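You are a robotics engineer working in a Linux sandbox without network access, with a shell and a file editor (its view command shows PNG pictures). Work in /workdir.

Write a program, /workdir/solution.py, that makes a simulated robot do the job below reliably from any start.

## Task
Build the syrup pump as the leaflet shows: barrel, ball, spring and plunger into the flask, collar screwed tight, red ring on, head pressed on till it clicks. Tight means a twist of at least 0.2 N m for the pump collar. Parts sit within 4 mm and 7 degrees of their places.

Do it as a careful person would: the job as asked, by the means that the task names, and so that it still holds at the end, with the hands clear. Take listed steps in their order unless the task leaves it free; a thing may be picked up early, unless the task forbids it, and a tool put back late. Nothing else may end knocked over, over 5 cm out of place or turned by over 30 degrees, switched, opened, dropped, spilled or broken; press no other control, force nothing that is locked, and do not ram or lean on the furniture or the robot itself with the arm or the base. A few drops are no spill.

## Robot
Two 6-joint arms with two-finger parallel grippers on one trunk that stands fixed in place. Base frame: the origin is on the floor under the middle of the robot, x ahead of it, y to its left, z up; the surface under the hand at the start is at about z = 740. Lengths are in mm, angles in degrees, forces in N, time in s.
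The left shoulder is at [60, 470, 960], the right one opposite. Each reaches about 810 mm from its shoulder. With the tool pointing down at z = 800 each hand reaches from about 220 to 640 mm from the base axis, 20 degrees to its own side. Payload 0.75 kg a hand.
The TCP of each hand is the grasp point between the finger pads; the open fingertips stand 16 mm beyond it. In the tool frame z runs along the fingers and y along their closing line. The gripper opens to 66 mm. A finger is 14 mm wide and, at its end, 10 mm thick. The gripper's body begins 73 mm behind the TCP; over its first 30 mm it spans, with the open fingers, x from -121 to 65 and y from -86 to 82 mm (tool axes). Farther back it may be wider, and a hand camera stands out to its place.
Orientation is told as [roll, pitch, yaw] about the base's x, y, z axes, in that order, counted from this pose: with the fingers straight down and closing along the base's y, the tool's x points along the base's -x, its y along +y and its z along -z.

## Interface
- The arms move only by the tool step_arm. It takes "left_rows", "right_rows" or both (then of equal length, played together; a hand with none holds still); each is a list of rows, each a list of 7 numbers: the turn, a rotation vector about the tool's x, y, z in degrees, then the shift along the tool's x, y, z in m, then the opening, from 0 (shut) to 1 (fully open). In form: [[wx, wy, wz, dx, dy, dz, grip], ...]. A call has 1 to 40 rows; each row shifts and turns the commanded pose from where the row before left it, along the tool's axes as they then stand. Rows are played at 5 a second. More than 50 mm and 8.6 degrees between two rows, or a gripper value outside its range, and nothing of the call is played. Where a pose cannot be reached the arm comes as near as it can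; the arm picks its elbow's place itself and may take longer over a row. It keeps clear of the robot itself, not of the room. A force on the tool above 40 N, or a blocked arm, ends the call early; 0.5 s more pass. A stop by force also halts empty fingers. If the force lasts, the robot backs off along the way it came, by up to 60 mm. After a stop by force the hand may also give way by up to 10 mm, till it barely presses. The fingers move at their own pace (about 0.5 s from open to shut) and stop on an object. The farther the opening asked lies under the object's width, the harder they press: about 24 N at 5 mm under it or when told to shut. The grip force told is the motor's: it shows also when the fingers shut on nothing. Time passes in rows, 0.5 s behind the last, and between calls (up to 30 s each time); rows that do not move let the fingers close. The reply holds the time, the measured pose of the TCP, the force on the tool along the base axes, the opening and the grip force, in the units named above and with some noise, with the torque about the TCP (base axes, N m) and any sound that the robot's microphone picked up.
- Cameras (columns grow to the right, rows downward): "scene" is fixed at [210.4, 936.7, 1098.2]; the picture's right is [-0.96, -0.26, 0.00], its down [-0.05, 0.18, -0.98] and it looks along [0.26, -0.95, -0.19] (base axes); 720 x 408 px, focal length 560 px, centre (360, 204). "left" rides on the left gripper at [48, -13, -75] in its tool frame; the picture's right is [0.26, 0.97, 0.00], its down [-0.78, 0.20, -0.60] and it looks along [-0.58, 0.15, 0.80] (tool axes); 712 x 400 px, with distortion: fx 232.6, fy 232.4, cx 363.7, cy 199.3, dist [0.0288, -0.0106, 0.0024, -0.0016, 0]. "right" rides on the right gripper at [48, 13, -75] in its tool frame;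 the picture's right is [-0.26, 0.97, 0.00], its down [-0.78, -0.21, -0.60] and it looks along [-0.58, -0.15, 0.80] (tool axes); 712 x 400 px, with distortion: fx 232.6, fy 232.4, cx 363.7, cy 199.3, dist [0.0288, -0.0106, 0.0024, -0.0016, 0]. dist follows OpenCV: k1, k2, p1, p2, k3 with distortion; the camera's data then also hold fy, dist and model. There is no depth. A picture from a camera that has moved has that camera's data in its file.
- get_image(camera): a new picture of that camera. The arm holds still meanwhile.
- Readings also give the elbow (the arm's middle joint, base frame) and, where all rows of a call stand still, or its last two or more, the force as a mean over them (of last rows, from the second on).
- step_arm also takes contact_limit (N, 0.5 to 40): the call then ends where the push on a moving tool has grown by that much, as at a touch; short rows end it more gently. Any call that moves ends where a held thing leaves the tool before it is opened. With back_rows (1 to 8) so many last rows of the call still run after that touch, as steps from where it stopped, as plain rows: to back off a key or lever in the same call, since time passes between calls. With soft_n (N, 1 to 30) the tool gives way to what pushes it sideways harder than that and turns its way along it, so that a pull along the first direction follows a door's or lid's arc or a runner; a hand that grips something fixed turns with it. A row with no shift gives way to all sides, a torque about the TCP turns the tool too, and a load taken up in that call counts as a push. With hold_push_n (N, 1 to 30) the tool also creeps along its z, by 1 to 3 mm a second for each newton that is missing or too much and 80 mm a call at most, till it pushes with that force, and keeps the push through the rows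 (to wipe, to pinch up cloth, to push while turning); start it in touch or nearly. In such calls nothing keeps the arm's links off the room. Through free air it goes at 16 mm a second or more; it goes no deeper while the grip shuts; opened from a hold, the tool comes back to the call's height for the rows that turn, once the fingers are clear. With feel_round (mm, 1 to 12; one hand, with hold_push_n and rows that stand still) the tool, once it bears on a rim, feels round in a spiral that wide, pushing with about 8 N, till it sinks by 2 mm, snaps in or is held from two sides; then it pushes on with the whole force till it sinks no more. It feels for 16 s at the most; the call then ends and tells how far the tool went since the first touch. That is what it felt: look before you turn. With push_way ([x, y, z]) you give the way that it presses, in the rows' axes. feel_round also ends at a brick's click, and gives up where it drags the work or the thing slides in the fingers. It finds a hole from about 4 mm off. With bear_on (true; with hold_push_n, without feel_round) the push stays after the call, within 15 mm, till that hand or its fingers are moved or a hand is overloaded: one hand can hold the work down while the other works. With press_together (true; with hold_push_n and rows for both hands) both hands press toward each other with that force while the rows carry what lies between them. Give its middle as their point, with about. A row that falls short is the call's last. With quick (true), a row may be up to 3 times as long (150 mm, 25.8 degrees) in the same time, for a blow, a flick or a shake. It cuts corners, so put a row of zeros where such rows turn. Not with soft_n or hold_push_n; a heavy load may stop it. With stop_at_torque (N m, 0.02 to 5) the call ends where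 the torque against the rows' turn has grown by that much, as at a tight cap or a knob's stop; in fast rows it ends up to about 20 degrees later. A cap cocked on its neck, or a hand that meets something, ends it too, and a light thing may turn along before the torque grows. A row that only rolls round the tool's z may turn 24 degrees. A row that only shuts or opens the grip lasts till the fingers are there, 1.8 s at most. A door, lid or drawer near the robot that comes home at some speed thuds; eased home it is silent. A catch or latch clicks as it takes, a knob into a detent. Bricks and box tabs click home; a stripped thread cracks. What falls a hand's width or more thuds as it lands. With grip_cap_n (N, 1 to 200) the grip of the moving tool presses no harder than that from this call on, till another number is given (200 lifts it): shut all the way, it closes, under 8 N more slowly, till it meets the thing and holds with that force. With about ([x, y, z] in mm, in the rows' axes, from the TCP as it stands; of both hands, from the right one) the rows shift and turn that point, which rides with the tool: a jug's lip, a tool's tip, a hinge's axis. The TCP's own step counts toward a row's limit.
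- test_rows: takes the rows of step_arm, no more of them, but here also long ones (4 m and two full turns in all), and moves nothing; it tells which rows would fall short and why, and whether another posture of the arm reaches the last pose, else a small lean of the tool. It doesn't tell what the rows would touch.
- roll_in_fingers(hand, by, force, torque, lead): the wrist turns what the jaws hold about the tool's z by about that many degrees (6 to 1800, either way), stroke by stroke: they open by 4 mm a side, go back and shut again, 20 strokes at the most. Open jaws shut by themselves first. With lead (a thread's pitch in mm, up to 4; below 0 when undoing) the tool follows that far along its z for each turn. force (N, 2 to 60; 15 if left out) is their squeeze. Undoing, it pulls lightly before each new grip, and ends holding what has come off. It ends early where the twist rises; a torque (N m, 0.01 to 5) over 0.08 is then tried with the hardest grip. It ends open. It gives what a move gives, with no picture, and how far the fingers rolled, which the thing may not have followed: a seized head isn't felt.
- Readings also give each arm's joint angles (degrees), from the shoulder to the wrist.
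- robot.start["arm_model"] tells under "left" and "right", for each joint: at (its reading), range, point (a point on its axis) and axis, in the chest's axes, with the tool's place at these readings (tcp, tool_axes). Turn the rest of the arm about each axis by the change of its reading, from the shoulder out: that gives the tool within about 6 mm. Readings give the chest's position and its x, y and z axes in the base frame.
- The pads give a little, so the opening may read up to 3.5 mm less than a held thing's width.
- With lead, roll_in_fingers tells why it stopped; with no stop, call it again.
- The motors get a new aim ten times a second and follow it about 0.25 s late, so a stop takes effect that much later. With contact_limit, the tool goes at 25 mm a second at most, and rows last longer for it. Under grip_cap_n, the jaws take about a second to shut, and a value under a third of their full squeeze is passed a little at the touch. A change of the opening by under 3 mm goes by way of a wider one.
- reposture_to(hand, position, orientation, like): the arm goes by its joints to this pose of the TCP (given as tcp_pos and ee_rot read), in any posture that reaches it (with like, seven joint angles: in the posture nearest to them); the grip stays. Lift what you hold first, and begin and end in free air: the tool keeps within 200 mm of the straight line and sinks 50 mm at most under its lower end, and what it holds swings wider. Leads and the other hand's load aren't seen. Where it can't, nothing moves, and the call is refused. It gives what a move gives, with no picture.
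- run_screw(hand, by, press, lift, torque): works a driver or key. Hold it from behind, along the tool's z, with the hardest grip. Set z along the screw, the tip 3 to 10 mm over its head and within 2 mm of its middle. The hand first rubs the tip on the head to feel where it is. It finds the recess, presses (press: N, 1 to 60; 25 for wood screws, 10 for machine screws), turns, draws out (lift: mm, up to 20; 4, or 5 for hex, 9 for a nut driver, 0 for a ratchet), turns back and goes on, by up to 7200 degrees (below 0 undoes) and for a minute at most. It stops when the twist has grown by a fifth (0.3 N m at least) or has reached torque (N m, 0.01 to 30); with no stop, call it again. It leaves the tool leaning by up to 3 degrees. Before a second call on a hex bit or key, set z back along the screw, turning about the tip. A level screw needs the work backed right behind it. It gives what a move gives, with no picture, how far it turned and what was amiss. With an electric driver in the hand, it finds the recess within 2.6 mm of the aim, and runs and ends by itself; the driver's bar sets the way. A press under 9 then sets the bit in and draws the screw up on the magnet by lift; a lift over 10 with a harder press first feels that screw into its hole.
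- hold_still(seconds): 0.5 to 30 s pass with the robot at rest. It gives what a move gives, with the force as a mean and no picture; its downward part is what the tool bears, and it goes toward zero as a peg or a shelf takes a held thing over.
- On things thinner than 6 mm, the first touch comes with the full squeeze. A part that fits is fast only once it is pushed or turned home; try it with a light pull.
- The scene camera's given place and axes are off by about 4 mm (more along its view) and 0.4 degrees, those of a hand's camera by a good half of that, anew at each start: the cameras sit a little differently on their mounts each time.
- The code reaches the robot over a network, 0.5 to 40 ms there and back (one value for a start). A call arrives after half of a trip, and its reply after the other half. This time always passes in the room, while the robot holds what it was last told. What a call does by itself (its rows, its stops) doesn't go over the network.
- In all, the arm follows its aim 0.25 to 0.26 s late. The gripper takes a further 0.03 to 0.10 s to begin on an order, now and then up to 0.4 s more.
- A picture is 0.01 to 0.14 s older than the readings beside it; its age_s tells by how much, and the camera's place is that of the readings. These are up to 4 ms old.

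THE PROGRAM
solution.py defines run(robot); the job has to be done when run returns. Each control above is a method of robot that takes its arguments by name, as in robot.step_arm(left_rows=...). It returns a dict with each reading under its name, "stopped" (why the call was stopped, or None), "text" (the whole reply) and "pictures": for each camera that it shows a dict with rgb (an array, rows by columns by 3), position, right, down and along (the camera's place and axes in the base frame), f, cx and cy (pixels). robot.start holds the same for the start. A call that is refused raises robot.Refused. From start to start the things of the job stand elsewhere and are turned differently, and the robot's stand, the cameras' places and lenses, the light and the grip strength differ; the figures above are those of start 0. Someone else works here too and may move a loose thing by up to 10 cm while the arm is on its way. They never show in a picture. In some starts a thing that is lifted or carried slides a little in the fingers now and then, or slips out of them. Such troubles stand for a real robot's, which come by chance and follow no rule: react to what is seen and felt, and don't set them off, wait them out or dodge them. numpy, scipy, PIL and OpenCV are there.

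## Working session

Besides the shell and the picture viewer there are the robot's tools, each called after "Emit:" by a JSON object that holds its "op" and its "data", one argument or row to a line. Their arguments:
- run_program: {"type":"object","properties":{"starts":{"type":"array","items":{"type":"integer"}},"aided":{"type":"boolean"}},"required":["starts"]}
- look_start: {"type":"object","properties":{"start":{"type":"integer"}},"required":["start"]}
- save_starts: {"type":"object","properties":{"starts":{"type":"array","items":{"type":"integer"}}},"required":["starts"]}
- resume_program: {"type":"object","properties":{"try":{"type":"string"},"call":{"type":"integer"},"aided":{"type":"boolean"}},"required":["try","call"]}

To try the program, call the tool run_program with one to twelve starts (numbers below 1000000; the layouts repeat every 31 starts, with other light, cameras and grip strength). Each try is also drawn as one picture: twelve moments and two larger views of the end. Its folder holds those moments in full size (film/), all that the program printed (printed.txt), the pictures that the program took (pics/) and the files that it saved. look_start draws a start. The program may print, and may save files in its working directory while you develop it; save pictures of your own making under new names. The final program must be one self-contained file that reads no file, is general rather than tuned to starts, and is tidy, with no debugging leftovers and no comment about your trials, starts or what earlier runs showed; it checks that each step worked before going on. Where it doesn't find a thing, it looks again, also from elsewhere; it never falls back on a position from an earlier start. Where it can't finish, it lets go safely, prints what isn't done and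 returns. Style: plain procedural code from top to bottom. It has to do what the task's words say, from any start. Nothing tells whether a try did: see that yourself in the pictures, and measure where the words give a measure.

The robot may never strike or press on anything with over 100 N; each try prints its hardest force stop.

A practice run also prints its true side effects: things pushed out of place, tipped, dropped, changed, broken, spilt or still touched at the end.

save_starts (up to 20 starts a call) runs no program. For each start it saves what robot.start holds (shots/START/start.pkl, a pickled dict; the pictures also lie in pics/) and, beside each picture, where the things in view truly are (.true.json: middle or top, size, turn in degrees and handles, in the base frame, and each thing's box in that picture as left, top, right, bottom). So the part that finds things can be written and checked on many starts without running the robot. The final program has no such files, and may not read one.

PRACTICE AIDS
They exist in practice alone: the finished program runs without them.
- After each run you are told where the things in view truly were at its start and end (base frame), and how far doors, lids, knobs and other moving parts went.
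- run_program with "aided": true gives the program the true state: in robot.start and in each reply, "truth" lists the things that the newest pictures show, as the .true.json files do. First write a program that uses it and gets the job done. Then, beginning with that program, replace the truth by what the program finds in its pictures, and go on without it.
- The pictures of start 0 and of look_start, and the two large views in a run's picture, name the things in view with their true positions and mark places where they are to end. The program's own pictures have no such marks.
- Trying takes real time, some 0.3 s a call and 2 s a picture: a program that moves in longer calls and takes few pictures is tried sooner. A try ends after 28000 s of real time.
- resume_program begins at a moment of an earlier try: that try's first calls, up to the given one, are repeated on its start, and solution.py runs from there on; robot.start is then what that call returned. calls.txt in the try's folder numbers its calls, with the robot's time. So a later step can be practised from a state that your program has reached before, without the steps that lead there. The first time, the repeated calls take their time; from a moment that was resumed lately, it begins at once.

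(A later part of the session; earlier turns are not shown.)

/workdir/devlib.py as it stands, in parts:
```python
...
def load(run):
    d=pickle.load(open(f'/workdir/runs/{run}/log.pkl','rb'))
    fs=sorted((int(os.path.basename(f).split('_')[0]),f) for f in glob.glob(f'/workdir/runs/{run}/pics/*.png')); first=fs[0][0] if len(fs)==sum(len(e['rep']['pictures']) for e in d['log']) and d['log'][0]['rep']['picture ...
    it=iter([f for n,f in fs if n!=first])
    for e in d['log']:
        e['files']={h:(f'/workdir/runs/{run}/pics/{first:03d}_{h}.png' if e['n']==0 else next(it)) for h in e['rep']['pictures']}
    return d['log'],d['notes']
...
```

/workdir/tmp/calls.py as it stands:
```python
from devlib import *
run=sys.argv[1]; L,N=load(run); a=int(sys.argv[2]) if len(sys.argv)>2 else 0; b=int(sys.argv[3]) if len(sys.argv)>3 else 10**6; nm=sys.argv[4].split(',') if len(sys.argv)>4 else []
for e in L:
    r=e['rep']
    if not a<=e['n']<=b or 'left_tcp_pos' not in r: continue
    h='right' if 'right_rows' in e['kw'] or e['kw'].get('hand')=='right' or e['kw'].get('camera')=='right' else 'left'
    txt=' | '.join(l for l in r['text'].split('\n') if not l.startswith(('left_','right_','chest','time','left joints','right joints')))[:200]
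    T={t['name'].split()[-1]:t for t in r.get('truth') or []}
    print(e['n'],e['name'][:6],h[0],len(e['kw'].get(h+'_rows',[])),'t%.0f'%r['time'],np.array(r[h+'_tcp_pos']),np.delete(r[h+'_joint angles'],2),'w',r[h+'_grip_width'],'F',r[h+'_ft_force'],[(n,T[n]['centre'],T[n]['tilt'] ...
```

```bash
cd /workdir; python3 tmp/odd.py 029 | cut -c1-190
```

```text
# 029_start62
  175 in bore spring False <true d[ 0. -1.] low 99.0 tilt 0 relyaw -24>
  179 the spring is not in its place
  191 there is no way to get at the spring
   x 19
  404 Not done: spring, plunger, collar, ring, head, because the spring could not be put on
# 029_start72
  128 load spring like 0.29 d [-3.19 -0.13 -0.33] lean 95.1>95.1 y -0.0 w 14.7 <err [8.4 2.9 0.1] tilt 91/90>
# 029_start74
  103 something is in the way of the left hand
   x 4
# 029_start76
# 029_start79
# 029_start80
  214 load plunger like 0.28 d [-0.81  0.35 -1.3 ] lean -39.8>-30.3 y -0.4 w 8.5 <err [ 1.1  6.2 -0.6] tilt 10/0>
  437 the head is not where it was
  443 search head
  457   -> [ 571.07 -254.39  754.5 ] ax[ 0. -0. -1.]
  462 the fingers missed the head
   x 2
  497 load head like 0.43 d [ 8.2  -0.    3.64] lean -150.2>-152.3 y -1.2 w 18.5 <err [-3.2  5.   3.5] tilt 178/178>
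  512 sight head moved [ 7.75 -5.81 -2.7 ] ax [-0.19  0.94  0.27] like 0.45
# 029_start85
  55 sight barrel moved [ 3.84 -5.98 -3.82] ax [ 0.48 -0.88  0.05] like 0.44
  55 there is no way to get at the barrel
  61 sight barrel moved [-4.3   6.86  2.32] ax [ 0.48 -0.88  0.07] like 0.47
  61 there is no way to get at the barrel
   x 23
  175 Not done: barrel, ball, spring, plunger, collar, ring, head, because the barrel could not be put on
# 029_start86
  399 the ring is not where it was
  404 search ring
  418   -> [433.66 288.64 746.5 ] ax[ 0. -0.  1.]
  443 load ring like 0.19 d [ 4.85 -0.01  3.35] lean -25.1>-68.0 y -0.4 w 20.4 <err [-0.2  7.7 -5.6] tilt 43/1>
# 029_start87
  149 load spring like 0.39 d [-3.03  0.04 -1.  ] lean -19.7>-19.7 y -0.0 w 14.0 <err [ 0.9 -1.6 -1.9] tilt 0/0>
# 029_start89
  50 the barrel is not where it was
  55 search barrel
  63   -> [545.83  94.31 752.07] ax[-0.43 -0.9   0.06]
  80 load barrel like 0.36 d [-0.11  0.08 -4.81] lean 87.3>86.5 y 0.1 w 22.5 <err [  6.9 -10.3   0.1] tilt 87/86>
  154 load ball like 0.25 d [5.56 0.31 0.82] lean 0.0>-0.0 y -0.0 w 10.4 <err [ 4.3 -3.1 -2.3] tilt 0/11>
  213 the spring did not go on
   x 2
  250 in bore spring False <true d[-3. -5.] low 144.0 tilt 133 relyaw -148>
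  254 the spring is not in its place
  254 the spring is not where it was
  268 search spring
  320   -> [209.34 -77.95 747.61] ax[-0.99  0.15  0.  ]
  320 the spring is not where it was
  327 search spring
  382   -> [ 205.67 -207.94  747.6 ] ax[-1.   0.1 -0. ]
  387 sight spring moved [  8.01 -13.87   5.6 ] ax [0. 0. 1.] like 0.33
  387 the spring is not where it was
  394 search spring
  447   -> [209.14 -79.93 747.61] ax[ 1.  0. -0.]
  447 the spring is not where it was
  454 search spring
  509   -> [ 206.21 -204.35  747.61] ax[-0.99  0.16  0.  ]
  514 the fingers missed the spring
  529 sight spring moved [  7.65 -13.97   4.23] ax [ 0. -0.  1.] like 0.32
  529 the fingers missed the spring
  535 the spring is not where it was
  542 search spring
  595   -> [ 206.13 -207.91  747.61] ax[-0.98  0.19  0.  ]
  595 the spring is not where it was
  602 search spring
  655   -> [ 205.79 -202.44  747.61] ax[-0.99  0.14  0.  ]
  669 something is in the way of the right hand
  676 sight spring moved [ 8.89 -0.02 10.25] ax [-0.  0.  1.] like 0.29
  676 the fingers missed the spring
  683 the spring is not where it was
  690 Not done: spring, plunger, collar, ring, head, because the spring could not be put on
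# 029_start91
  68 pump False d [0. 0. 0.] like -0.01
  68 the flask was not where it had been
# 029_start92
  71 !! step_arm thud, thud None
  71 the barrel is not where it was
  77 search barrel
  77 Not done: barrel, ball, spring, plunger, collar, ring, head, because the barrel is not to be found
```

```bash
cd /workdir; cut -c1-200 runs/029_start92/dev.txt; ./py - <<'E' 2>&1 | tail -5
E
python3 - <<'E'
s=open('/workdir/devlib.py').read()
s=s.replace("else next(it)) for h","else next(it,None)) for h").replace("first=fs[0][0] if len(fs)==","first=fs[0][0] if fs and len(fs)==")
open('/workdir/devlib.py','w').write(s)
E
./py tmp/calls.py 029_start92 50 77 barrel | cut -c1-230
```

```text
[50 64s] found {'flask': [510.0, 216.0, 815.0], 'ring': [589.0, 227.0, 747.0], 'ball': [496.0, -80.0, 754.0], 'collar': [514.0, -4.0, 758.0], 'head': [475.0, -262.0, 755.0], 'barrel': [486.0, 116.0, 7
[50 64s] == add barrel
[55 104s] sight barrel moved [-0.48 -0.58  0.06] ax [0.97 0.23 0.06] like 0.43
[55 104s] grip left cost 11.4 gap 15.1 pinch (48, 8) tilt 10
[62 117s] load barrel like 0.26 d [ 0.75 -0.05 -0.84] lean 96.3>95.6 y 0.1 w 6.7 <err [0.6 2.5 1.4] tilt 85/86>
[62 117s] took barrel [('left', 6.7, 24.6)]
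[62 117s] put down left
[65 126s] load barrel like 0.49 d [ 0.19  0.1  -0.46] lean 95.6>95.0 y -0.3 w 6.7 <err [-0.   1.6  1.9] tilt 86/87>
[70 132s] let go barrel held at [ 0.67 -1.36  0.77] F [1.9, -2.1, 0.8]
[71 134s] !! step_arm thud, thud None
the barrel is not where it was
[77 142s] regain
[77 142s] search barrel
Not done: barrel, ball, spring, plunger, collar, ring, head, because the barrel is not to be found
[221 384s] regain
[225 396s] END cpu 106
50 step_a r 9 t64 [ 333.1 -382.1 1014.4] [ 17.9 -12.1 112.   -0.2  81.3  18.2] w 66.1 F [5.0, 1.2, 1.1] [('barrel', [485.0, 113.0, 752.0], 86)] 
51 step_a l 2 t95 [ 331.5  382.7 1014.4] [ 17.7 -12.3 112.2   0.2  81.4  17.9] w 66.0 F [0.6, -0.3, -0.8] [('barrel', [485.0, 113.0, 752.0], 86)] 
52 step_a l 26 t101 [501.7  81.3 863.2] [  44.9   50.5   48.5  -10.9   75.1 -117.5] w 66.0 F [-6.8, 6.0, -0.5] [('barrel', [485.0, 113.0, 752.0], 86)] 
54 step_a l 8 t104 [443.1 135.7 801.1] [  45.    38.3   84.3  -12.8   51.7 -113.4] w 66.0 F [1.1, -0.1, 1.4] [('barrel', [485.0, 113.0, 752.0], 86)] 
56 step_a l 2 t110 [441.3 137.2 798.3] [  45.    38.6   84.4  -12.8   52.  -113.4] w 24.1 F [-0.4, 1.2, 1.2] [('barrel', [485.0, 113.0, 752.0], 86)] 
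57 step_a l 4 t112 [461.9 104.1 792.2] [  46.    45.7   71.9  -12.    57.1 -113.4] w 24.1 F [-4.1, 5.8, 1.2] [('barrel', [485.0, 113.0, 752.0], 86)] 
58 step_a l 5 t113 [459.9 103.2 765.1] [  46.3   48.4   72.5  -12.7   53.9 -112.3] w 24.1 F [0.7, -0.2, 0.9] [('barrel', [485.0, 113.0, 752.0], 86)] 
59 step_a l 4 t114 [460.9 101.3 758.6] [  46.3   49.3   72.1  -12.6   53.1 -112.6] w 24.1 F [-4.1, 3.6, 1.9] [('barrel', [485.0, 113.0, 752.0], 86)] 
60 step_a l 2 t116 [461.3 100.2 758.7] [  46.3   49.4   72.   -12.5   52.9 -112.8] w 6.7 F [-0.7, 0.8, 1.8] [('barrel', [487.0, 111.0, 752.0], 86)] 
61 step_a l 6 t117 [462.4  99.4 781.9] [  46.3   46.9   71.8  -12.2   55.1 -113.2] w 6.7 F [3.6, -2.6, -3.4] [('barrel', [487.0, 110.0, 775.0], 86)] 
63 repost l 0 t120 [462.3  99.  782.6] [  46.3   46.8   71.8  -12.1   55.1 -113.2] w 6.7 F [1.5, -2.6, -1.0] [('barrel', [487.0, 109.0, 776.0], 86)] 
64 step_a l 22 t126 [328.3  22.1 780.8] [59.9 52.8 59.9 -2.1 75.9  1.8] w 6.7 F [-2.8, 5.5, 0.9] [('barrel', [316.0, 48.0, 775.0], 87)] 
66 step_a l 5 t128 [326.3  24.  760.9] [59.9 53.9 61.9 -2.1 72.5  1.4] w 6.7 F [0.5, -1.4, 1.8] [('barrel', [315.0, 51.0, 755.0], 87)] 
67 step_a l 1 t129 [327.5  23.3 759.7] [59.9 54.  61.9 -2.3 72.   1.4] w 6.7 F [-2.0, 2.3, 0.8] [('barrel', [316.0, 50.0, 753.0], 88)] 
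68 step_a l 1 t130 [326.9  23.4 762.4] [59.9 53.7 61.9 -2.2 72.4  1.4] w 6.7 F [0.0, -0.2, -2.2] [('barrel', [315.0, 50.0, 756.0], 88)] 
69 step_a l 8 t132 [327.8  21.3 756.8] [59.9 54.6 61.2 -2.2 71.9  1.7] w 6.7 F [-4.0, 7.5, 4.0] [('barrel', [316.0, 48.0, 751.0], 88)] 
70 step_a l 1 t132 [327.7  21.2 756.8] [60.  54.6 61.2 -2.2 71.9  1.7] w 6.7 F [1.9, -2.1, 0.8] [('barrel', [316.0, 48.0, 751.0], 88)] 
71 step_a l 2 t134 [329.   22.  756.8] [59.8 54.4 61.6 -2.2 71.4  1.7] w 19.8 F [2.9, -5.9, 0.2] [('barrel', [431.0, -159.0, 27.0], 97)] heard: thud, thud
72 step_a l 8 t136 [330.2  20.7 794.2] [59.8 50.6 61.4 -2.3 74.9  1.7] w 19.7 F [2.3, -4.5, -2.5] [('barrel', [560.0, -199.0, 12.0], 86)] 
73 step_a l 2 t139 [330.8  20.6 795.6] [59.8 50.4 61.3 -2.4 75.   1.7] w 65.2 F [2.0, -3.5, -2.3] [('barrel', [560.0, -199.0, 12.0], 86)] 
74 step_a l 5 t141 [262.3  58.9 807.3] [64.5 32.5 93.  -1.9 53.9  6.2] w 65.2 F [3.0, -5.4, -2.7] [('barrel', [560.0, -199.0, 12.0], 86)] 
76 step_a l 5 t142 [330.3  95.7 808. ] [54.9 33.  91.8 -2.1 54.6 -3.1] w 65.2 F [-4.1, 3.9, 0.9] [('barrel', [560.0, -199.0, 12.0], 86)] 
```

```bash
cd /workdir; sed -n '/== add ball/,/no way/p' runs/029_start62/dev.txt | cut -c1-200; echo; grep -h "bore \[" runs/029_start*/dev.txt | awk '{print $3,$4,$5,$6}' | paste -sd' ' ; echo; sed -n '/== add spring/,/search spring/p' runs/029_start89/dev.txt | cut -c1-200; echo;  sed -n '/== add ball/,/ball is in/p' runs/029_start74/dev.txt | cut -c1-200
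```

```text
[84 150s] == add ball
[89 162s] sight ball moved [ 0.1  -0.06 -0.73] ax [-0.  0.  1.] like 0.51
[89 162s] grip left cost 1.7 gap 30.0 pinch (6, 12) tilt 0
[96 171s] load ball like 0.31 d [-0.19  0.24 -1.07] lean -0.0>-0.0 y 0.0 w 10.4 <err [ 6.4  0.1 -0.3] tilt 0/8>
[96 171s] took ball [('left', 10.4, 24.8)]
[96 171s] put on ball lean -12 angle 330 end 157
[101 180s] load ball like 0.44 d [-0.8   0.24  0.8 ] lean -12.0>-12.0 y -0.0 w 10.4 <err [ 7.5  1.1 -1.7] tilt 0/14>
[101 180s] pump True d [ 0.06  0.62 -1.22] like 0.46 
[111 189s] load ball like 0.30 d [-0.31  0.16  0.19] lean -12.0>-12.0 y 0.0 w 10.4 <err [ 7.7  1.1 -2. ] tilt 0/14>
[111 189s] let go ball held at [-0.26 -0.59 69.31] F [0.3, -1.3, 2.6]
[116 198s] bore [0.87 0.15]
[116 198s] in bore ball True <true d[1. 0.] low 86.0 tilt 69 relyaw -33>
the ball is in place
[116 198s] == add spring
[123 210s] sight spring moved [ 0.05 -0.15 -1.23] ax [-0.  0.  1.] like 0.47
[123 210s] grip right cost 6.3 gap 30.0 pinch (22, 15.2) tilt 0
[127 218s] settle left [ 0.79  1.1  -0.01]
[130 221s] load spring like 0.47 d [-2.08  0.04 -1.05] lean 0.0>0.0 y -0.0 w 14.4 <err [ 7.6  0.6 -1.3] tilt 0/0>
[130 221s] took spring [('right', 14.4, 25.3)]
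[130 221s] put down right
[133 229s] load spring like 0.44 d [-0.01 -0.09 -0.02] lean 0.0>0.0 y 0.0 w 14.4 <err [ 5.6  0.3 -0.3] tilt 0/0>
[139 236s] let go spring held at [-0.39  1.31 -0.5 ] F [-0.1, -0.8, -0.9]
[147 253s] sight spring moved [1.04 1.72 0.29] ax [-0.  0.  1.] like 0.49
[147 253s] grip left cost 0.8 gap 16.7 pinch (22, 15.2) tilt 5
[155 266s] load spring like 0.32 d [-0.01  0.12 -0.01] lean -4.8>-4.8 y 0.0 w 14.3 <err [ 6.5 -0.2 -0. ] tilt 1/0>
[155 266s] took spring [('left', 14.3, 24.4)]
[155 266s] put on spring lean -5 angle 330 end 141
[160 273s] load spring like 0.42 d [-0.09  0.03 -0.03] lean -4.8>-4.8 y 0.0 w 14.3 <err [ 5.6  1.8 -0.8] tilt 0/0>
[160 273s] pump True d [ 0.09 -0.11  0.65] like 0.51 
[168 281s] load spring like 0.42 d [-0.1   0.01 -0.05] lean -4.8>-4.8 y 0.0 w 14.3 <err [ 5.7  1.9 -0.5] tilt 0/0>
[168 281s] let go spring held at [-0.38 -0.64 43.24] F [-1.7, 0.3, -0.1]
[173 291s] bore [0.59 0.17]
[175 292s] bore [0.78 0.17]
[175 292s] in bore spring False <true d[ 0. -1.] low 99.0 tilt 0 relyaw -24>
[179 295s] pump True d [ 0.15 -0.56 -0.03] like 0.53 
[179 295s] on pump spring True at [ -1.02   0.91 129.59] tilt 0.0 yaw -0.0 like 0.48 <true d[ 0. -1.] low 99.0 tilt 0 relyaw -24>
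the spring is not in its place
[191 322s] sight spring moved [ 0.97 -0.01 -2.1 ] ax [-0. -0.  1.] like 0.43
there is no way to get at the spring

bore [0.87 0.15]  bore [0.59 0.17]  bore [0.78 0.17]  bore [0.88 0.14]  bore [0.89 0.21]  bore [0.86 0.13]  bore [0.76 0.2 ] bore [0.91 0.13]  bore [0.87 0.21]  bore [0.94 0.14]  bore [0.93 0.22]  bore [0.94 0.16]  bore [0.88 0.25]  bore [0.94 0.16]  bore [0.92 0.2 ] bore [0.87 0.15]  bore [0.83 0.2 ] bore [1. 0.17]  bore [0. 0.28]  bore [0. 0.31]  bore [0.54 0.13]  bore [0.45 0.19] 

[159 264s] == add spring
[174 287s] sight spring moved [-0.03  3.05 -1.16] ax [ 1.   -0.04  0.  ] like 0.27
[180 301s] sight spring moved [ 0.35 -0.04  0.87] ax [ 1.   -0.04  0.  ] like 0.29
[180 301s] grip right cost 12.9 gap 19.6 pinch (8, 15.2) tilt 15
[187 312s] load spring like 0.39 d [-0.95 -0.01 -0.27] lean -74.3>-74.3 y 0.0 w 14.7 <err [ 0.  -3.5  0.3] tilt 90/90>
[187 312s] took spring [('right', 14.7, 33.2)]
[187 312s] put down right
[189 326s] load spring like 0.34 d [-0.11  0.   -0.04] lean -74.3>-74.3 y 0.0 w 14.7 <err [ 1.9 -6.   2.5] tilt 90/89>
[192 330s] let go spring held at [0.45 0.14 2.51] F [0.2, -2.0, 0.5]
[202 348s] sight spring moved [ 4.13  1.08 -2.33] ax [-0.94  0.34  0.  ] like 0.31
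[202 348s] grip left cost 5.2 gap 16.4 pinch (22, 15.2) tilt 0
[205 353s] settle left [ 0.63 -1.24 -0.43]
[209 357s] load spring like 0.43 d [-2.03  0.03 -0.01] lean 89.7>89.7 y -0.0 w 14.0 <err [ 6.9 -7.6 -2. ] tilt 90/90>
[209 357s] took spring [('left', 14.0, 33.2)]
[209 357s] put on spring lean 90 angle 255 end 143
[213 367s] load spring like 0.48 d [1.3  0.08 1.08] lean 89.7>89.7 y -0.0 w 14.0 <err [  8.5 -10.6  -0.4] tilt 0/180>
[213 367s] pump True d [ 1.24 -0.08  0.86] like 0.57 
the spring did not go on
[220 377s] regain
[220 377s] put on spring lean 90 angle 255 end 143
[225 381s] load spring like 0.51 d [-0.76 -0.11  1.15] lean 89.7>89.7 y -0.0 w 14.0 <err [  7.1 -11.6  -2.1] tilt 0/179>
[225 381s] pump True d [-0.32  0.05 -0.4 ] like 0.58 
[230 388s] load spring like 0.44 d [ 0.07 -0.    0.06] lean 89.7>89.7 y -0.0 w 14.0 <err [  8.7 -11.5  -1.1] tilt 1/180>
the spring did not go on
[231 390s] regain
[231 390s] put on spring lean 90 angle 255 end 143
[235 394s] load spring like 0.52 d [-0.76  0.06  0.14] lean 89.7>89.7 y -0.0 w 14.0 <err [  6.7 -12.1  -2.2] tilt 0/179>
[235 394s] pump True d [ 0.73 -0.2  -0.13] like 0.56 
[242 402s] load spring like 0.42 d [ 0.14 -0.05  1.09] lean 89.7>89.7 y -0.0 w 14.0 <err [  8.  -12.6  -1.7] tilt 1/180>
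[242 402s] let go spring held at [ 2.13 -1.21 50.67] F [-0.1, 1.1, 11.4]
[248 412s] bore [0.   0.28]
[250 413s] bore [0.   0.31]
[250 413s] in bore spring False <true d[-3. -5.] low 144.0 tilt 133 relyaw -148>
[254 416s] pump True d [-0.53 -0.48 -0.64] like 0.40 
[254 416s] on pump spring True at [  3.61   2.87 134.15] tilt 0.0 yaw -0.0 like 0.25 <true d[-3. -5.] low 144.0 tilt 133 relyaw -148>
the spring is not in its place
the spring is not where it was
[268 445s] regain
[268 445s] search spring

[89 158s] == add ball
[94 170s] sight ball moved [-0.67  0.54 -2.82] ax [ 0. -0.  1.] like 0.48
[94 170s] grip left cost 6.3 gap 17.0 pinch (6, 12) tilt 30
[103 180s] settle left [-0.76  1.39 -4.27]
something is in the way of the left hand
[103 180s] regain
[110 189s] sight ball moved [ 0.04  0.13 -2.83] ax [ 0. -0.  1.] like 0.49
[110 189s] grip left cost 6.3 gap 17.1 pinch (6, 12) tilt 30
[119 199s] settle left [-0.8   0.32 -4.47]
something is in the way of the left hand
[119 199s] regain
[125 208s] sight ball moved [ 0.18 -0.32 -3.11] ax [-0. -0.  1.] like 0.47
[125 208s] grip left cost 6.4 gap 17.0 pinch (6, 12) tilt 30
[133 218s] settle left [-1.82  0.76 -4.59]
something is in the way of the left hand
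[133 218s] regain
[140 227s] sight ball moved [-0.17 -0.01 -2.52] ax [-0. -0.  1.] like 0.48
[140 227s] grip left cost 6.3 gap 17.0 pinch (6, 12) tilt 30
[148 236s] settle left [-0.93  1.42 -4.21]
something is in the way of the left hand
[148 236s] regain
[154 244s] sight ball moved [ 0.04  0.15 -2.07] ax [ 0. -0.  1.] like 0.48
[154 244s] grip left cost 6.3 gap 17.0 pinch (6, 12) tilt 30
[162 254s] settle left [-1.75  0.69 -3.97]
[165 257s] load ball like 0.27 d [-0.17  0.18 -0.  ] lean 30.3>30.3 y -0.0 w 10.2 <err [ 2.9 -3.3 -5. ] tilt 1/26>
[165 257s] took ball [('left', 10.2, 28.9)]
[165 257s] put on ball lean 0 angle 330 end 151
[170 270s] load ball like 0.54 d [0.08 0.33 0.19] lean 0.0>-0.0 y 0.0 w 10.2 <err [ 4.5 -3.  -4.6] tilt 1/40>
[170 270s] pump True d [-2.18  1.75 -0.74] like 0.53 
[177 277s] load ball like 0.28 d [-0.19  0.38  0.29] lean -0.0>0.0 y 0.0 w 10.2 <err [ 5.  -3.4 -4.6] tilt 0/39>
[177 277s] let go ball held at [ 0.69  0.8  66.23] F [-5.2, 3.3, -0.3]
[182 284s] bore [0.86 0.13]
[182 284s] in bore ball True <true d[0. 0.] low 86.0 tilt 56 relyaw -58>
the ball is in place
```

View /workdir/runs/029_start92/film.png

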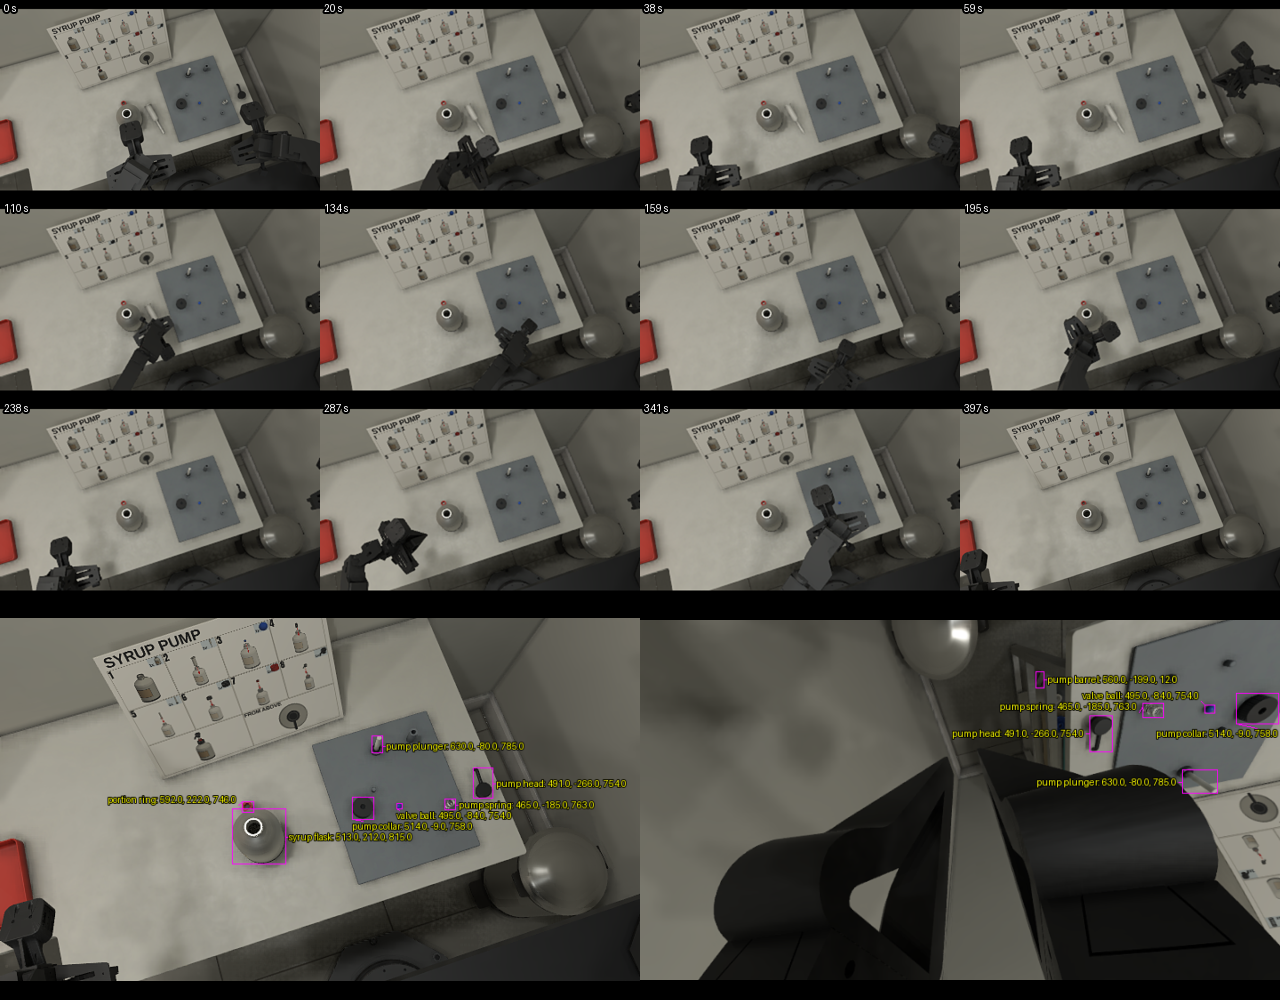

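```bash
cd /workdir; wc -l src/*.py; cat src/10_core.py src/15_shapes.py
```

```text
   368 src/10_core.py
    69 src/15_shapes.py
   176 src/20_camera.py
   117 src/30_calibrate.py
   168 src/40_outline.py
   103 src/50_room.py
   171 src/55_travel.py
   269 src/60_grasp.py
   236 src/65_find.py
   263 src/66_search.py
   118 src/70_handle.py
   297 src/80_build.py
  2355 total
"""Builds the syrup pump: barrel, ball, spring, plunger, collar, ring and head go onto the flask.

Lengths are in mm, angles in degrees. A pose is a pair (place, axes) in the base frame.
"""
import cv2
import numpy as np
from scipy import ndimage
from scipy.spatial.transform import Rotation

HANDS = ("left", "right")
SIDE = {"left": 1, "right": -1}
OTHER = {"left": "right", "right": "left"}
UP = np.array([0.0, 0.0, 1.0])
TABLE_Z, BOARD_Z = 740.0, 748.0
FULL_OPEN = 66.0

STATE = {}


class Trouble(Exception):
    """A step did not work out; it can be tried again."""


class Hopeless(Exception):
    """The job can't be finished."""


# ---------------------------------------------------------------- geometry

def unit(v):
    v = np.asarray(v, float)
    return v / (np.linalg.norm(v, axis=-1, keepdims=True) + 1e-12)


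def turn(vector):
    return Rotation.from_rotvec(vector, degrees=True).as_matrix()


def turn_of(axes):
    return Rotation.from_matrix(axes).as_rotvec(degrees=True)


def about_y(angle):
    c, s = np.cos(np.radians(angle)), np.sin(np.radians(angle))
    return np.array([[c, 0, s], [0, 1, 0], [-s, 0, c]])


def about_z(angle):
    c, s = np.cos(np.radians(angle)), np.sin(np.radians(angle))
    return np.array([[c, -s, 0], [s, c, 0], [0, 0, 1]])


def heading(angle):
    return about_z(angle)[:, 0]


def bearing(v):
    return np.degrees(np.arctan2(v[1], v[0]))


def wrap(angle):
    return (angle + 180) % 360 - 180


def angle_between(a, b):
    return np.degrees(np.arccos(np.clip(unit(a) @ unit(b), -1, 1)))


def frame_on(axis):
    """Axes whose z is the given direction."""
    z = unit(axis)
    x = unit(np.cross([0, 1, 0] if abs(z[1]) < 0.9 else [1, 0, 0], z))
    return np.column_stack([x, np.cross(z, x), z])


def circle(count):
    angles = np.linspace(0, 2 * np.pi, count, endpoint=False)
    return np.column_stack([np.cos(angles), np.sin(angles), 0 * angles])


def chain(outer, inner):
    return outer[0] + outer[1] @ inner[0], outer[1] @ inner[1]


def relative(outer, pose):
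    return (pose[0] - outer[0]) @ outer[1], outer[1].T @ pose[1]


def carry(pose, points):
    return pose[0] + np.asarray(points, float) @ pose[1].T


def moved(pose, shift):
    return pose[0] + shift, pose[1]


def spun(pose, point, angle):
    """The pose turned about the upright line through the point."""
    return point + about_z(angle) @ (pose[0] - point), about_z(angle) @ pose[1]


def best_of(entries, count=1):
    """The entries with the highest first values."""
    return sorted(entries, key=lambda entry: -entry[0])[:count]


def cheapest_first(entries):
    return sorted(entries, key=lambda entry: entry[0])


def solve(misfit, x, spread, scale, rounds=4, noise=0.5):
    """Robust least squares. The unknowns are expected at zero, give or take their spread.

    Returns the unknowns, the misfits left and the unknowns' covariance.
    """
    x, spread = np.array(x, float), np.array(spread, float)
    for _ in range(rounds):
        errors = misfit(x)
        slopes = np.array([(misfit(x + 1e-3 * step) - errors) * 1e3 for step in np.eye(len(x))])
        step = np.zeros(len(x))
        for _ in range(4):
            weighted = slopes / (1 + ((errors + step @ slopes) / scale) ** 2) / noise ** 2
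            normal = weighted @ slopes.T + np.diag(spread ** -2)
            step = -np.linalg.solve(normal, weighted @ errors + x / spread ** 2)
        x = x + step
    return x, misfit(x), np.linalg.inv(normal)


# ---------------------------------------------------------------- the arms' kinematics

UPPER_ARM = np.array([59.55, 0.0, 300.0])
FOREARM, WRIST_TO_TCP = 300.0, 199.8
TOOL_DOWN = np.diag([-1.0, 1.0, -1.0])
JOINT_LOW = np.array([-60, -60, 20, -160, 14, -168])
JOINT_HIGH = np.array([130, 69.5, 160, 160, 120, 168])
JOINT_GIVE = np.array([0.6, 0.25, 0.25, 1, 1, 2])  # degrees for each N m


def shoulder(hand):
    return np.array([60.0, 470.0 * SIDE[hand], 960.0])


def links(hand, q):
    """The elbow, the wrist, the tool's axes and the six joint axes."""
    s = SIDE[hand]
    waist = about_z(-s * q[0])
    fore = waist @ about_y(q[1] + q[2])
    rolled = fore @ about_z(-s * q[3])
    tool = rolled @ about_y(q[4]) @ about_z(-s * q[5])
    elbow = shoulder(hand) + waist @ about_y(q[1]) @ UPPER_ARM
    axes = np.array([-s * UP, waist[:, 1], waist[:, 1], -s * fore[:, 2], rolled[:, 1], -s * tool[:, 2]])
    return elbow, elbow + FOREARM * fore[:, 2], tool, axes


def forward(hand, q):
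    _, wrist, tool, _ = links(hand, q)
    return wrist + WRIST_TO_TCP * tool[:, 2], tool


def inverse(hand, place, axes):
    """The joint angles for a pose; out of reach, those of the stretched arm."""
    s = SIDE[hand]
    wrist = place - WRIST_TO_TCP * axes[:, 2] - shoulder(hand)
    upper = np.linalg.norm(UPPER_ARM)
    crook = np.arctan2(UPPER_ARM[0], UPPER_ARM[2])
    bend = np.arccos(np.clip((wrist @ wrist - upper ** 2 - FOREARM ** 2) / (2 * upper * FOREARM), -1, 1))
    lean = np.arctan2(np.hypot(*wrist[:2]), wrist[2])
    lean -= np.arctan2(FOREARM * np.sin(bend), upper + FOREARM * np.cos(bend))
    q = np.degrees([-s * np.arctan2(wrist[1], wrist[0]), lean - crook, bend + crook])
    m = (about_z(-s * q[0]) @ about_y(q[1] + q[2])).T @ axes
    return np.r_[q, np.degrees([-s * np.arctan2(m[1, 2], m[0, 2]), np.arccos(np.clip(m[2, 2], -1, 1)),
                                -s * np.arctan2(m[2, 1], -m[2, 0])])]


def weight_torque(hand, q):
    """The torque of the arm's own weight on each joint, N m."""
    elbow, wrist, tool, axes = links(hand, q)
    base = shoulder(hand)
    points = np.array([base, base, elbow, wrist, wrist, wrist])
    centres = np.array([(base + elbow) / 2, 0.45 * elbow + 0.55 * wrist, wrist + tool @ [-10, 0, 90]])
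    carried = np.array([[0.8, 0.7, 0.9]] * 2 + [[0, 0.7, 0.9]] + [[0, 0, 0.9]] * 3)
    moment = carried @ centres - carried.sum(1)[:, None] * points
    return 0.00981 * (moment[:, 0] * axes[:, 1] - moment[:, 1] * axes[:, 0])


def joint_error(hand, q):
    """What the joints truly stand beyond their readings."""
    arm = STATE[hand]
    return arm["offsets"] + arm["flex"] * (weight_torque(hand, q) - [0, 7, 3.8, 0, 0, 0])


def true_pose(hand, q):
    return forward(hand, q + joint_error(hand, q))


def joints_for(hand, place, axes):
    """The readings at which the tool truly has this pose."""
    q = inverse(hand, place, axes)
    return q - joint_error(hand, q)


def joint_margin(q):
    return min((q - JOINT_LOW).min(), (JOINT_HIGH - q).min())


def sag_and_drag(hand, q):
    """How far each joint hangs beyond its command, and how far friction makes it trail."""
    load = weight_torque(hand, q)
    sag = load * [0, 0.158, 0.145, 0.4, 0.2, 0] - [0, 0, 0, 0, 0.04, 0]
    return sag, np.array([0.29, 0.1 + 0.087 * abs(load[1]), 0.47, 0.2, 0.15, 0.3])


# ---------------------------------------------------------------- moving

def take_reply(reply):
    STATE["reply"] = reply
    for hand in HANDS:
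        axes = Rotation.from_euler("xyz", reply[hand + "_ee_rot"], degrees=True).as_matrix() @ TOOL_DOWN
        STATE[hand]["q"] = inverse(hand, np.array(reply[hand + "_tcp_pos"], float), axes)
        STATE[hand]["width"] = reply[hand + "_grip_width"]
    return reply


def begin(robot):
    STATE.clear()
    STATE.update({"robot": robot, "things": {}, "built": [], "unchecked": [], "ruled_out": [], "last place": {},
                  "board": np.zeros(3), "leaflet": None})
    for hand in HANDS:
        STATE[hand] = {"offsets": np.zeros(6), "flex": np.zeros(6), "mount": np.zeros(6), "grip": FULL_OPEN,
                       "holds": None, "rows": 0, "first picture": robot.start["pictures"][hand]}
    take_reply(robot.start)
    for hand in HANDS:
        STATE[hand]["command"] = STATE[hand]["q"].copy()


def tool_pose(hand):
    return true_pose(hand, STATE[hand]["q"])


def play(hand, commands):
    """Sends joint commands, one a row. Returns why the arm was stopped, if it was."""
    arm = STATE[hand]
    rows = []
    place, axes = forward(hand, arm["command"])
    for q in commands:
        goal, goal_axes = forward(hand, q)
        spin = turn_of(axes.T @ goal_axes)
        count = int(max(np.linalg.norm(goal - place) / 48, np.linalg.norm(spin) / 8.4)) + 1
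        for k in range(count):
            shift = (axes @ turn(spin * k / count)).T @ (goal - place) / count / 1000
            rows.append([float(v) for v in (*(spin / count), *shift, arm["grip"] / FULL_OPEN)])
        place, axes = goal, goal_axes
    arm["command"], arm["rows"] = np.array(commands[-1]), arm["rows"] + len(rows)
    for k in range(0, len(rows), 40):
        reply = take_reply(STATE["robot"].step_arm(**{hand + "_rows": rows[k:k + 40]}))
        if reply["stopped"] or "out of reach" in reply["text"]:
            lose_command(hand)
            return reply["stopped"] or "out of reach"
    return None


def lose_command(hand):
    """After a move that the robot steered itself, the command is only known roughly."""
    arm = STATE[hand]
    arm["command"] = arm["q"] - sag_and_drag(hand, arm["q"])[0]
    arm["rows"] = np.inf


def renew_command(hand):
    """In free air, gives the arm an absolute command at the place where it stands: the sum of many rows drifts."""
    arm = STATE[hand]
    command = arm["q"] - sag_and_drag(hand, arm["q"])[0]
    place, axes = forward(hand, command)
    angles = Rotation.from_matrix(axes @ TOOL_DOWN).as_euler("xyz", degrees=True)
    try:
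        take_reply(STATE["robot"].reposture_to(hand=hand, position=place.tolist(), orientation=angles.tolist(),
                                               like=np.insert(command, 2, 0).tolist()))
    except STATE["robot"].Refused:
        return
    arm["command"], arm["rows"] = command, 0


def follow(hand, path):
    """Leads the joints along a list of readings, making up for sag and friction."""
    commands, last, way = [], STATE[hand]["q"].copy(), np.zeros(6)
    for q in path:
        shifted = abs(q - last) > 0.08
        way[shifted] = np.sign(q - last)[shifted]
        last[shifted] = q[shifted]
        sag, drag = sag_and_drag(hand, q)
        commands.append(q - sag + way * drag)
    return play(hand, commands)


def joint_path(hand, start, goal, step=35.0):
    """Readings along a move by the joints, gentle at its ends."""
    rough = [forward(hand, start + (goal - start) * t) for t in np.linspace(0, 1, 7)]
    length = sum(max(np.linalg.norm(b[0] - a[0]) / step, np.linalg.norm(turn_of(a[1].T @ b[1])) / 7)
                 for a, b in zip(rough, rough[1:]))
    shares = np.cumsum([0.5] + [1.0] * int(length) + [0.5, 0.2])
    return [start + (goal - start) * t for t in shares / shares[-1]]


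def straight_path(hand, start, goal, step=10.0):
    """Readings along a straight move between two true poses."""
    spin = turn_of(start[1].T @ goal[1])
    count = int(max(np.linalg.norm(goal[0] - start[0]) / step, np.linalg.norm(spin) / 5)) + 1
    return [joints_for(hand, start[0] + (goal[0] - start[0]) * t, start[1] @ turn(spin * t))
            for t in np.arange(1, count + 1) / count]


def move_straight(hand, pose, step):
    stopped = follow(hand, straight_path(hand, tool_pose(hand), pose, step))
    if stopped:
        raise Trouble(f"the {hand} arm was stopped: {stopped}")


def joint_levers(hand, q, point):
    """How a point that rides with the tool moves for a degree at each joint."""
    here = carry(true_pose(hand, q), point)
    return np.column_stack([(carry(true_pose(hand, q + 0.01 * e), point) - here) * 100 for e in np.eye(6)])


def settle(hand, pose, point=(0, 0, 10), level=0.8, height=1.5, tries=8):
    """Works a point of the tool to where this pose has it, against friction. Returns what is left to go."""
    arm = STATE[hand]
    goal, aim = joints_for(hand, *pose), carry(pose, point)
    extra, highs = np.zeros(6), []
    for _ in range(tries):
        miss = aim - carry(tool_pose(hand), point)
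        highs.append(-miss[2])
        if np.hypot(*miss[:2]) < level and abs(miss[2]) < height or np.linalg.norm(miss) > 12:
            break
        rests_on_something = len(highs) > 3 and highs[-1] > height and abs(highs[-4] - highs[-1]) < 0.4
        if rests_on_something:
            play(hand, [bearing_down(hand, arm["q"], 0)])
            break
        step = np.where(abs(goal - arm["q"]) > [0.35, 0.6, 0.7, 1.2, 1.2, 1.0], goal - arm["q"], 0)
        levers = joint_levers(hand, arm["q"], point)
        weights = np.array([1, 1, 1 if abs(miss[2]) > height else 0.1])
        freedom = np.array([0.15, 0.5 if abs(miss[2]) > height else 0.02, 0.15, 1, 1, 0.01])
        scaled = weights[:, None] * levers * freedom
        step += freedom * np.linalg.solve(scaled.T @ scaled + 0.1 * np.eye(6), scaled.T @ (weights * (miss - levers @ step)))
        way = np.sign(step) * (abs(step) * np.linalg.norm(levers, axis=0) > 0.25) + np.sign(step) * (abs(step) > 0.9)
        way = np.sign(way)
        extra = np.where(way * extra > 0, extra, 0)
        sag, drag = sag_and_drag(hand, arm["q"])
        wanted = arm["q"] + step
        if play(hand, [np.where(way != 0, wanted - sag + [0.8, 0.8, 0.8, 0.5, 0.5, 0.8] * way * drag + extra, arm["command"])]):
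            break
        extra = np.clip(extra + 0.7 * (wanted - arm["q"]) * (way != 0), -0.6, 0.6)
    return aim - carry(tool_pose(hand), point)


def bearing_down(hand, q, force):
    """The command that makes the tool press down with about this force while it stands at these readings."""
    sag, drag = sag_and_drag(hand, q)
    torque = -force * np.degrees(joint_levers(hand, q, (0, 0, 10))[2]) / 1000
    return q - sag + JOINT_GIVE * torque + drag * np.sign(torque) * [0, 1, 1, 0, 0, 0] * min(force / 4, 1)


def set_grip(hand, width):
    arm = STATE[hand]
    arm["grip"] = float(np.clip(width, 0, FULL_OPEN))
    play(hand, [arm["command"]] * 2)
    if arm["grip"] > 0 and abs(arm["width"] - arm["grip"]) > 2:
        play(hand, [arm["command"]] * 2)
    return arm["width"]


# ---------------------------------------------------------------- the parts' shapes

def turned(*corners):
    """A solid turned about z, from the corners (radius, height) of its section, counter-clockwise."""
    return np.array(corners, float), (np.zeros(3), np.eye(3))


def rod(start, end, radius):
    along = np.subtract(end, start)
    length = np.linalg.norm(along)
    return turned((0, 0), (radius, 0), (radius, length), (0, length))[0], (np.array(start, float), frame_on(along))


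SHAPES = {
    "flask": [turned((0, 0), (47.5, 0), (47.5, 98), (45.1, 108), (37.5, 119), (16.7, 132), (16.7, 150), (12.5, 150),
                     (12.5, 100), (0, 100))],
    "barrel": [turned((0, 0), (4, 0), (4, 60), (11.75, 68), (11.75, 135), (16, 135), (16, 138), (10.4, 138),
                      (9, 136.5), (9, 72), (0, 72))],
    "ball": [turned(*[(6 * np.sin(a), 6 - 6 * np.cos(a)) for a in np.linspace(0, np.pi, 13)])],
    "spring": [turned((6.3, 0), (7.6, 0), (7.6, 30), (6.3, 30))],
    "plunger": [turned((0, 0), (8.5, 0), (8.5, 10.5), (5, 10.5), (5, 73), (4, 74), (0, 74))],
    "collar": [turned((18, 0), (21.5, 0), (21.5, 20), (5.65, 20), (5.65, 17), (18, 17))],
    "ring": [turned((5.7, 0), (11, 0), (11, 13), (5.7, 13))],
    "head": [turned((5.3, 0), (11, 0), (11, 17), (16, 17), (16, 27), (14, 29), (0, 29), (0, 12), (5.3, 12)),
             rod((14, 0, 21.5), (47, 0, 20.8), 3.75), rod((46, 0, 21.3), (52.5, 0, 10.3), 3.7)],
}
HEIGHT = {name: solids[0][0][:, 1].max() for name, solids in SHAPES.items()}


def solids_of(name, pose):
    return [(profile, chain(pose, local)) for profile, local in SHAPES[name]]


def middle_of(name, pose):
    return carry(pose, (0, 0, HEIGHT[name] / 2))


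def inside_profile(profile, r, z):
    a, b = profile, np.roll(profile, -1, 0)
    a, b = a[a[:, 1] != b[:, 1]], b[a[:, 1] != b[:, 1]]
    share = (z[..., None] - a[:, 1]) / (b[:, 1] - a[:, 1])
    return ((share >= 0) & (share < 1) & (r[..., None] < a[:, 0] + share * (b[:, 0] - a[:, 0]))).sum(-1) % 2 == 1


def distance_to(solid, points):
    """How far each point is from the solid; below zero inside it."""
    profile, (place, axes) = solid
    local = (points - place) @ axes
    spots = np.column_stack([np.hypot(local[:, 0], local[:, 1]), local[:, 2]])
    steps = np.roll(profile, -1, 0) - profile
    offsets = spots[:, None] - profile
    shares = np.clip((offsets * steps).sum(2) / (steps * steps).sum(1), 0, 1)
    distance = np.linalg.norm(offsets - shares[..., None] * steps, axis=2).min(1)
    return np.where(inside_profile(profile, *spots.T), -distance, distance)


def surface_points(solids, spacing):
    points = []
    for profile, pose in solids:
        for a, b in zip(profile, np.roll(profile, -1, 0)):
            for r, z in np.linspace(a, b, int(np.linalg.norm(b - a) / spacing) + 1, endpoint=False):
                points.append(carry(pose, r * circle(4 * int(np.ceil(1.6 * r / spacing)) or 1) + z * UP))
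    return np.vstack(points)


SURFACE = {name: surface_points(solids, 1.5) for name, solids in SHAPES.items()}
```

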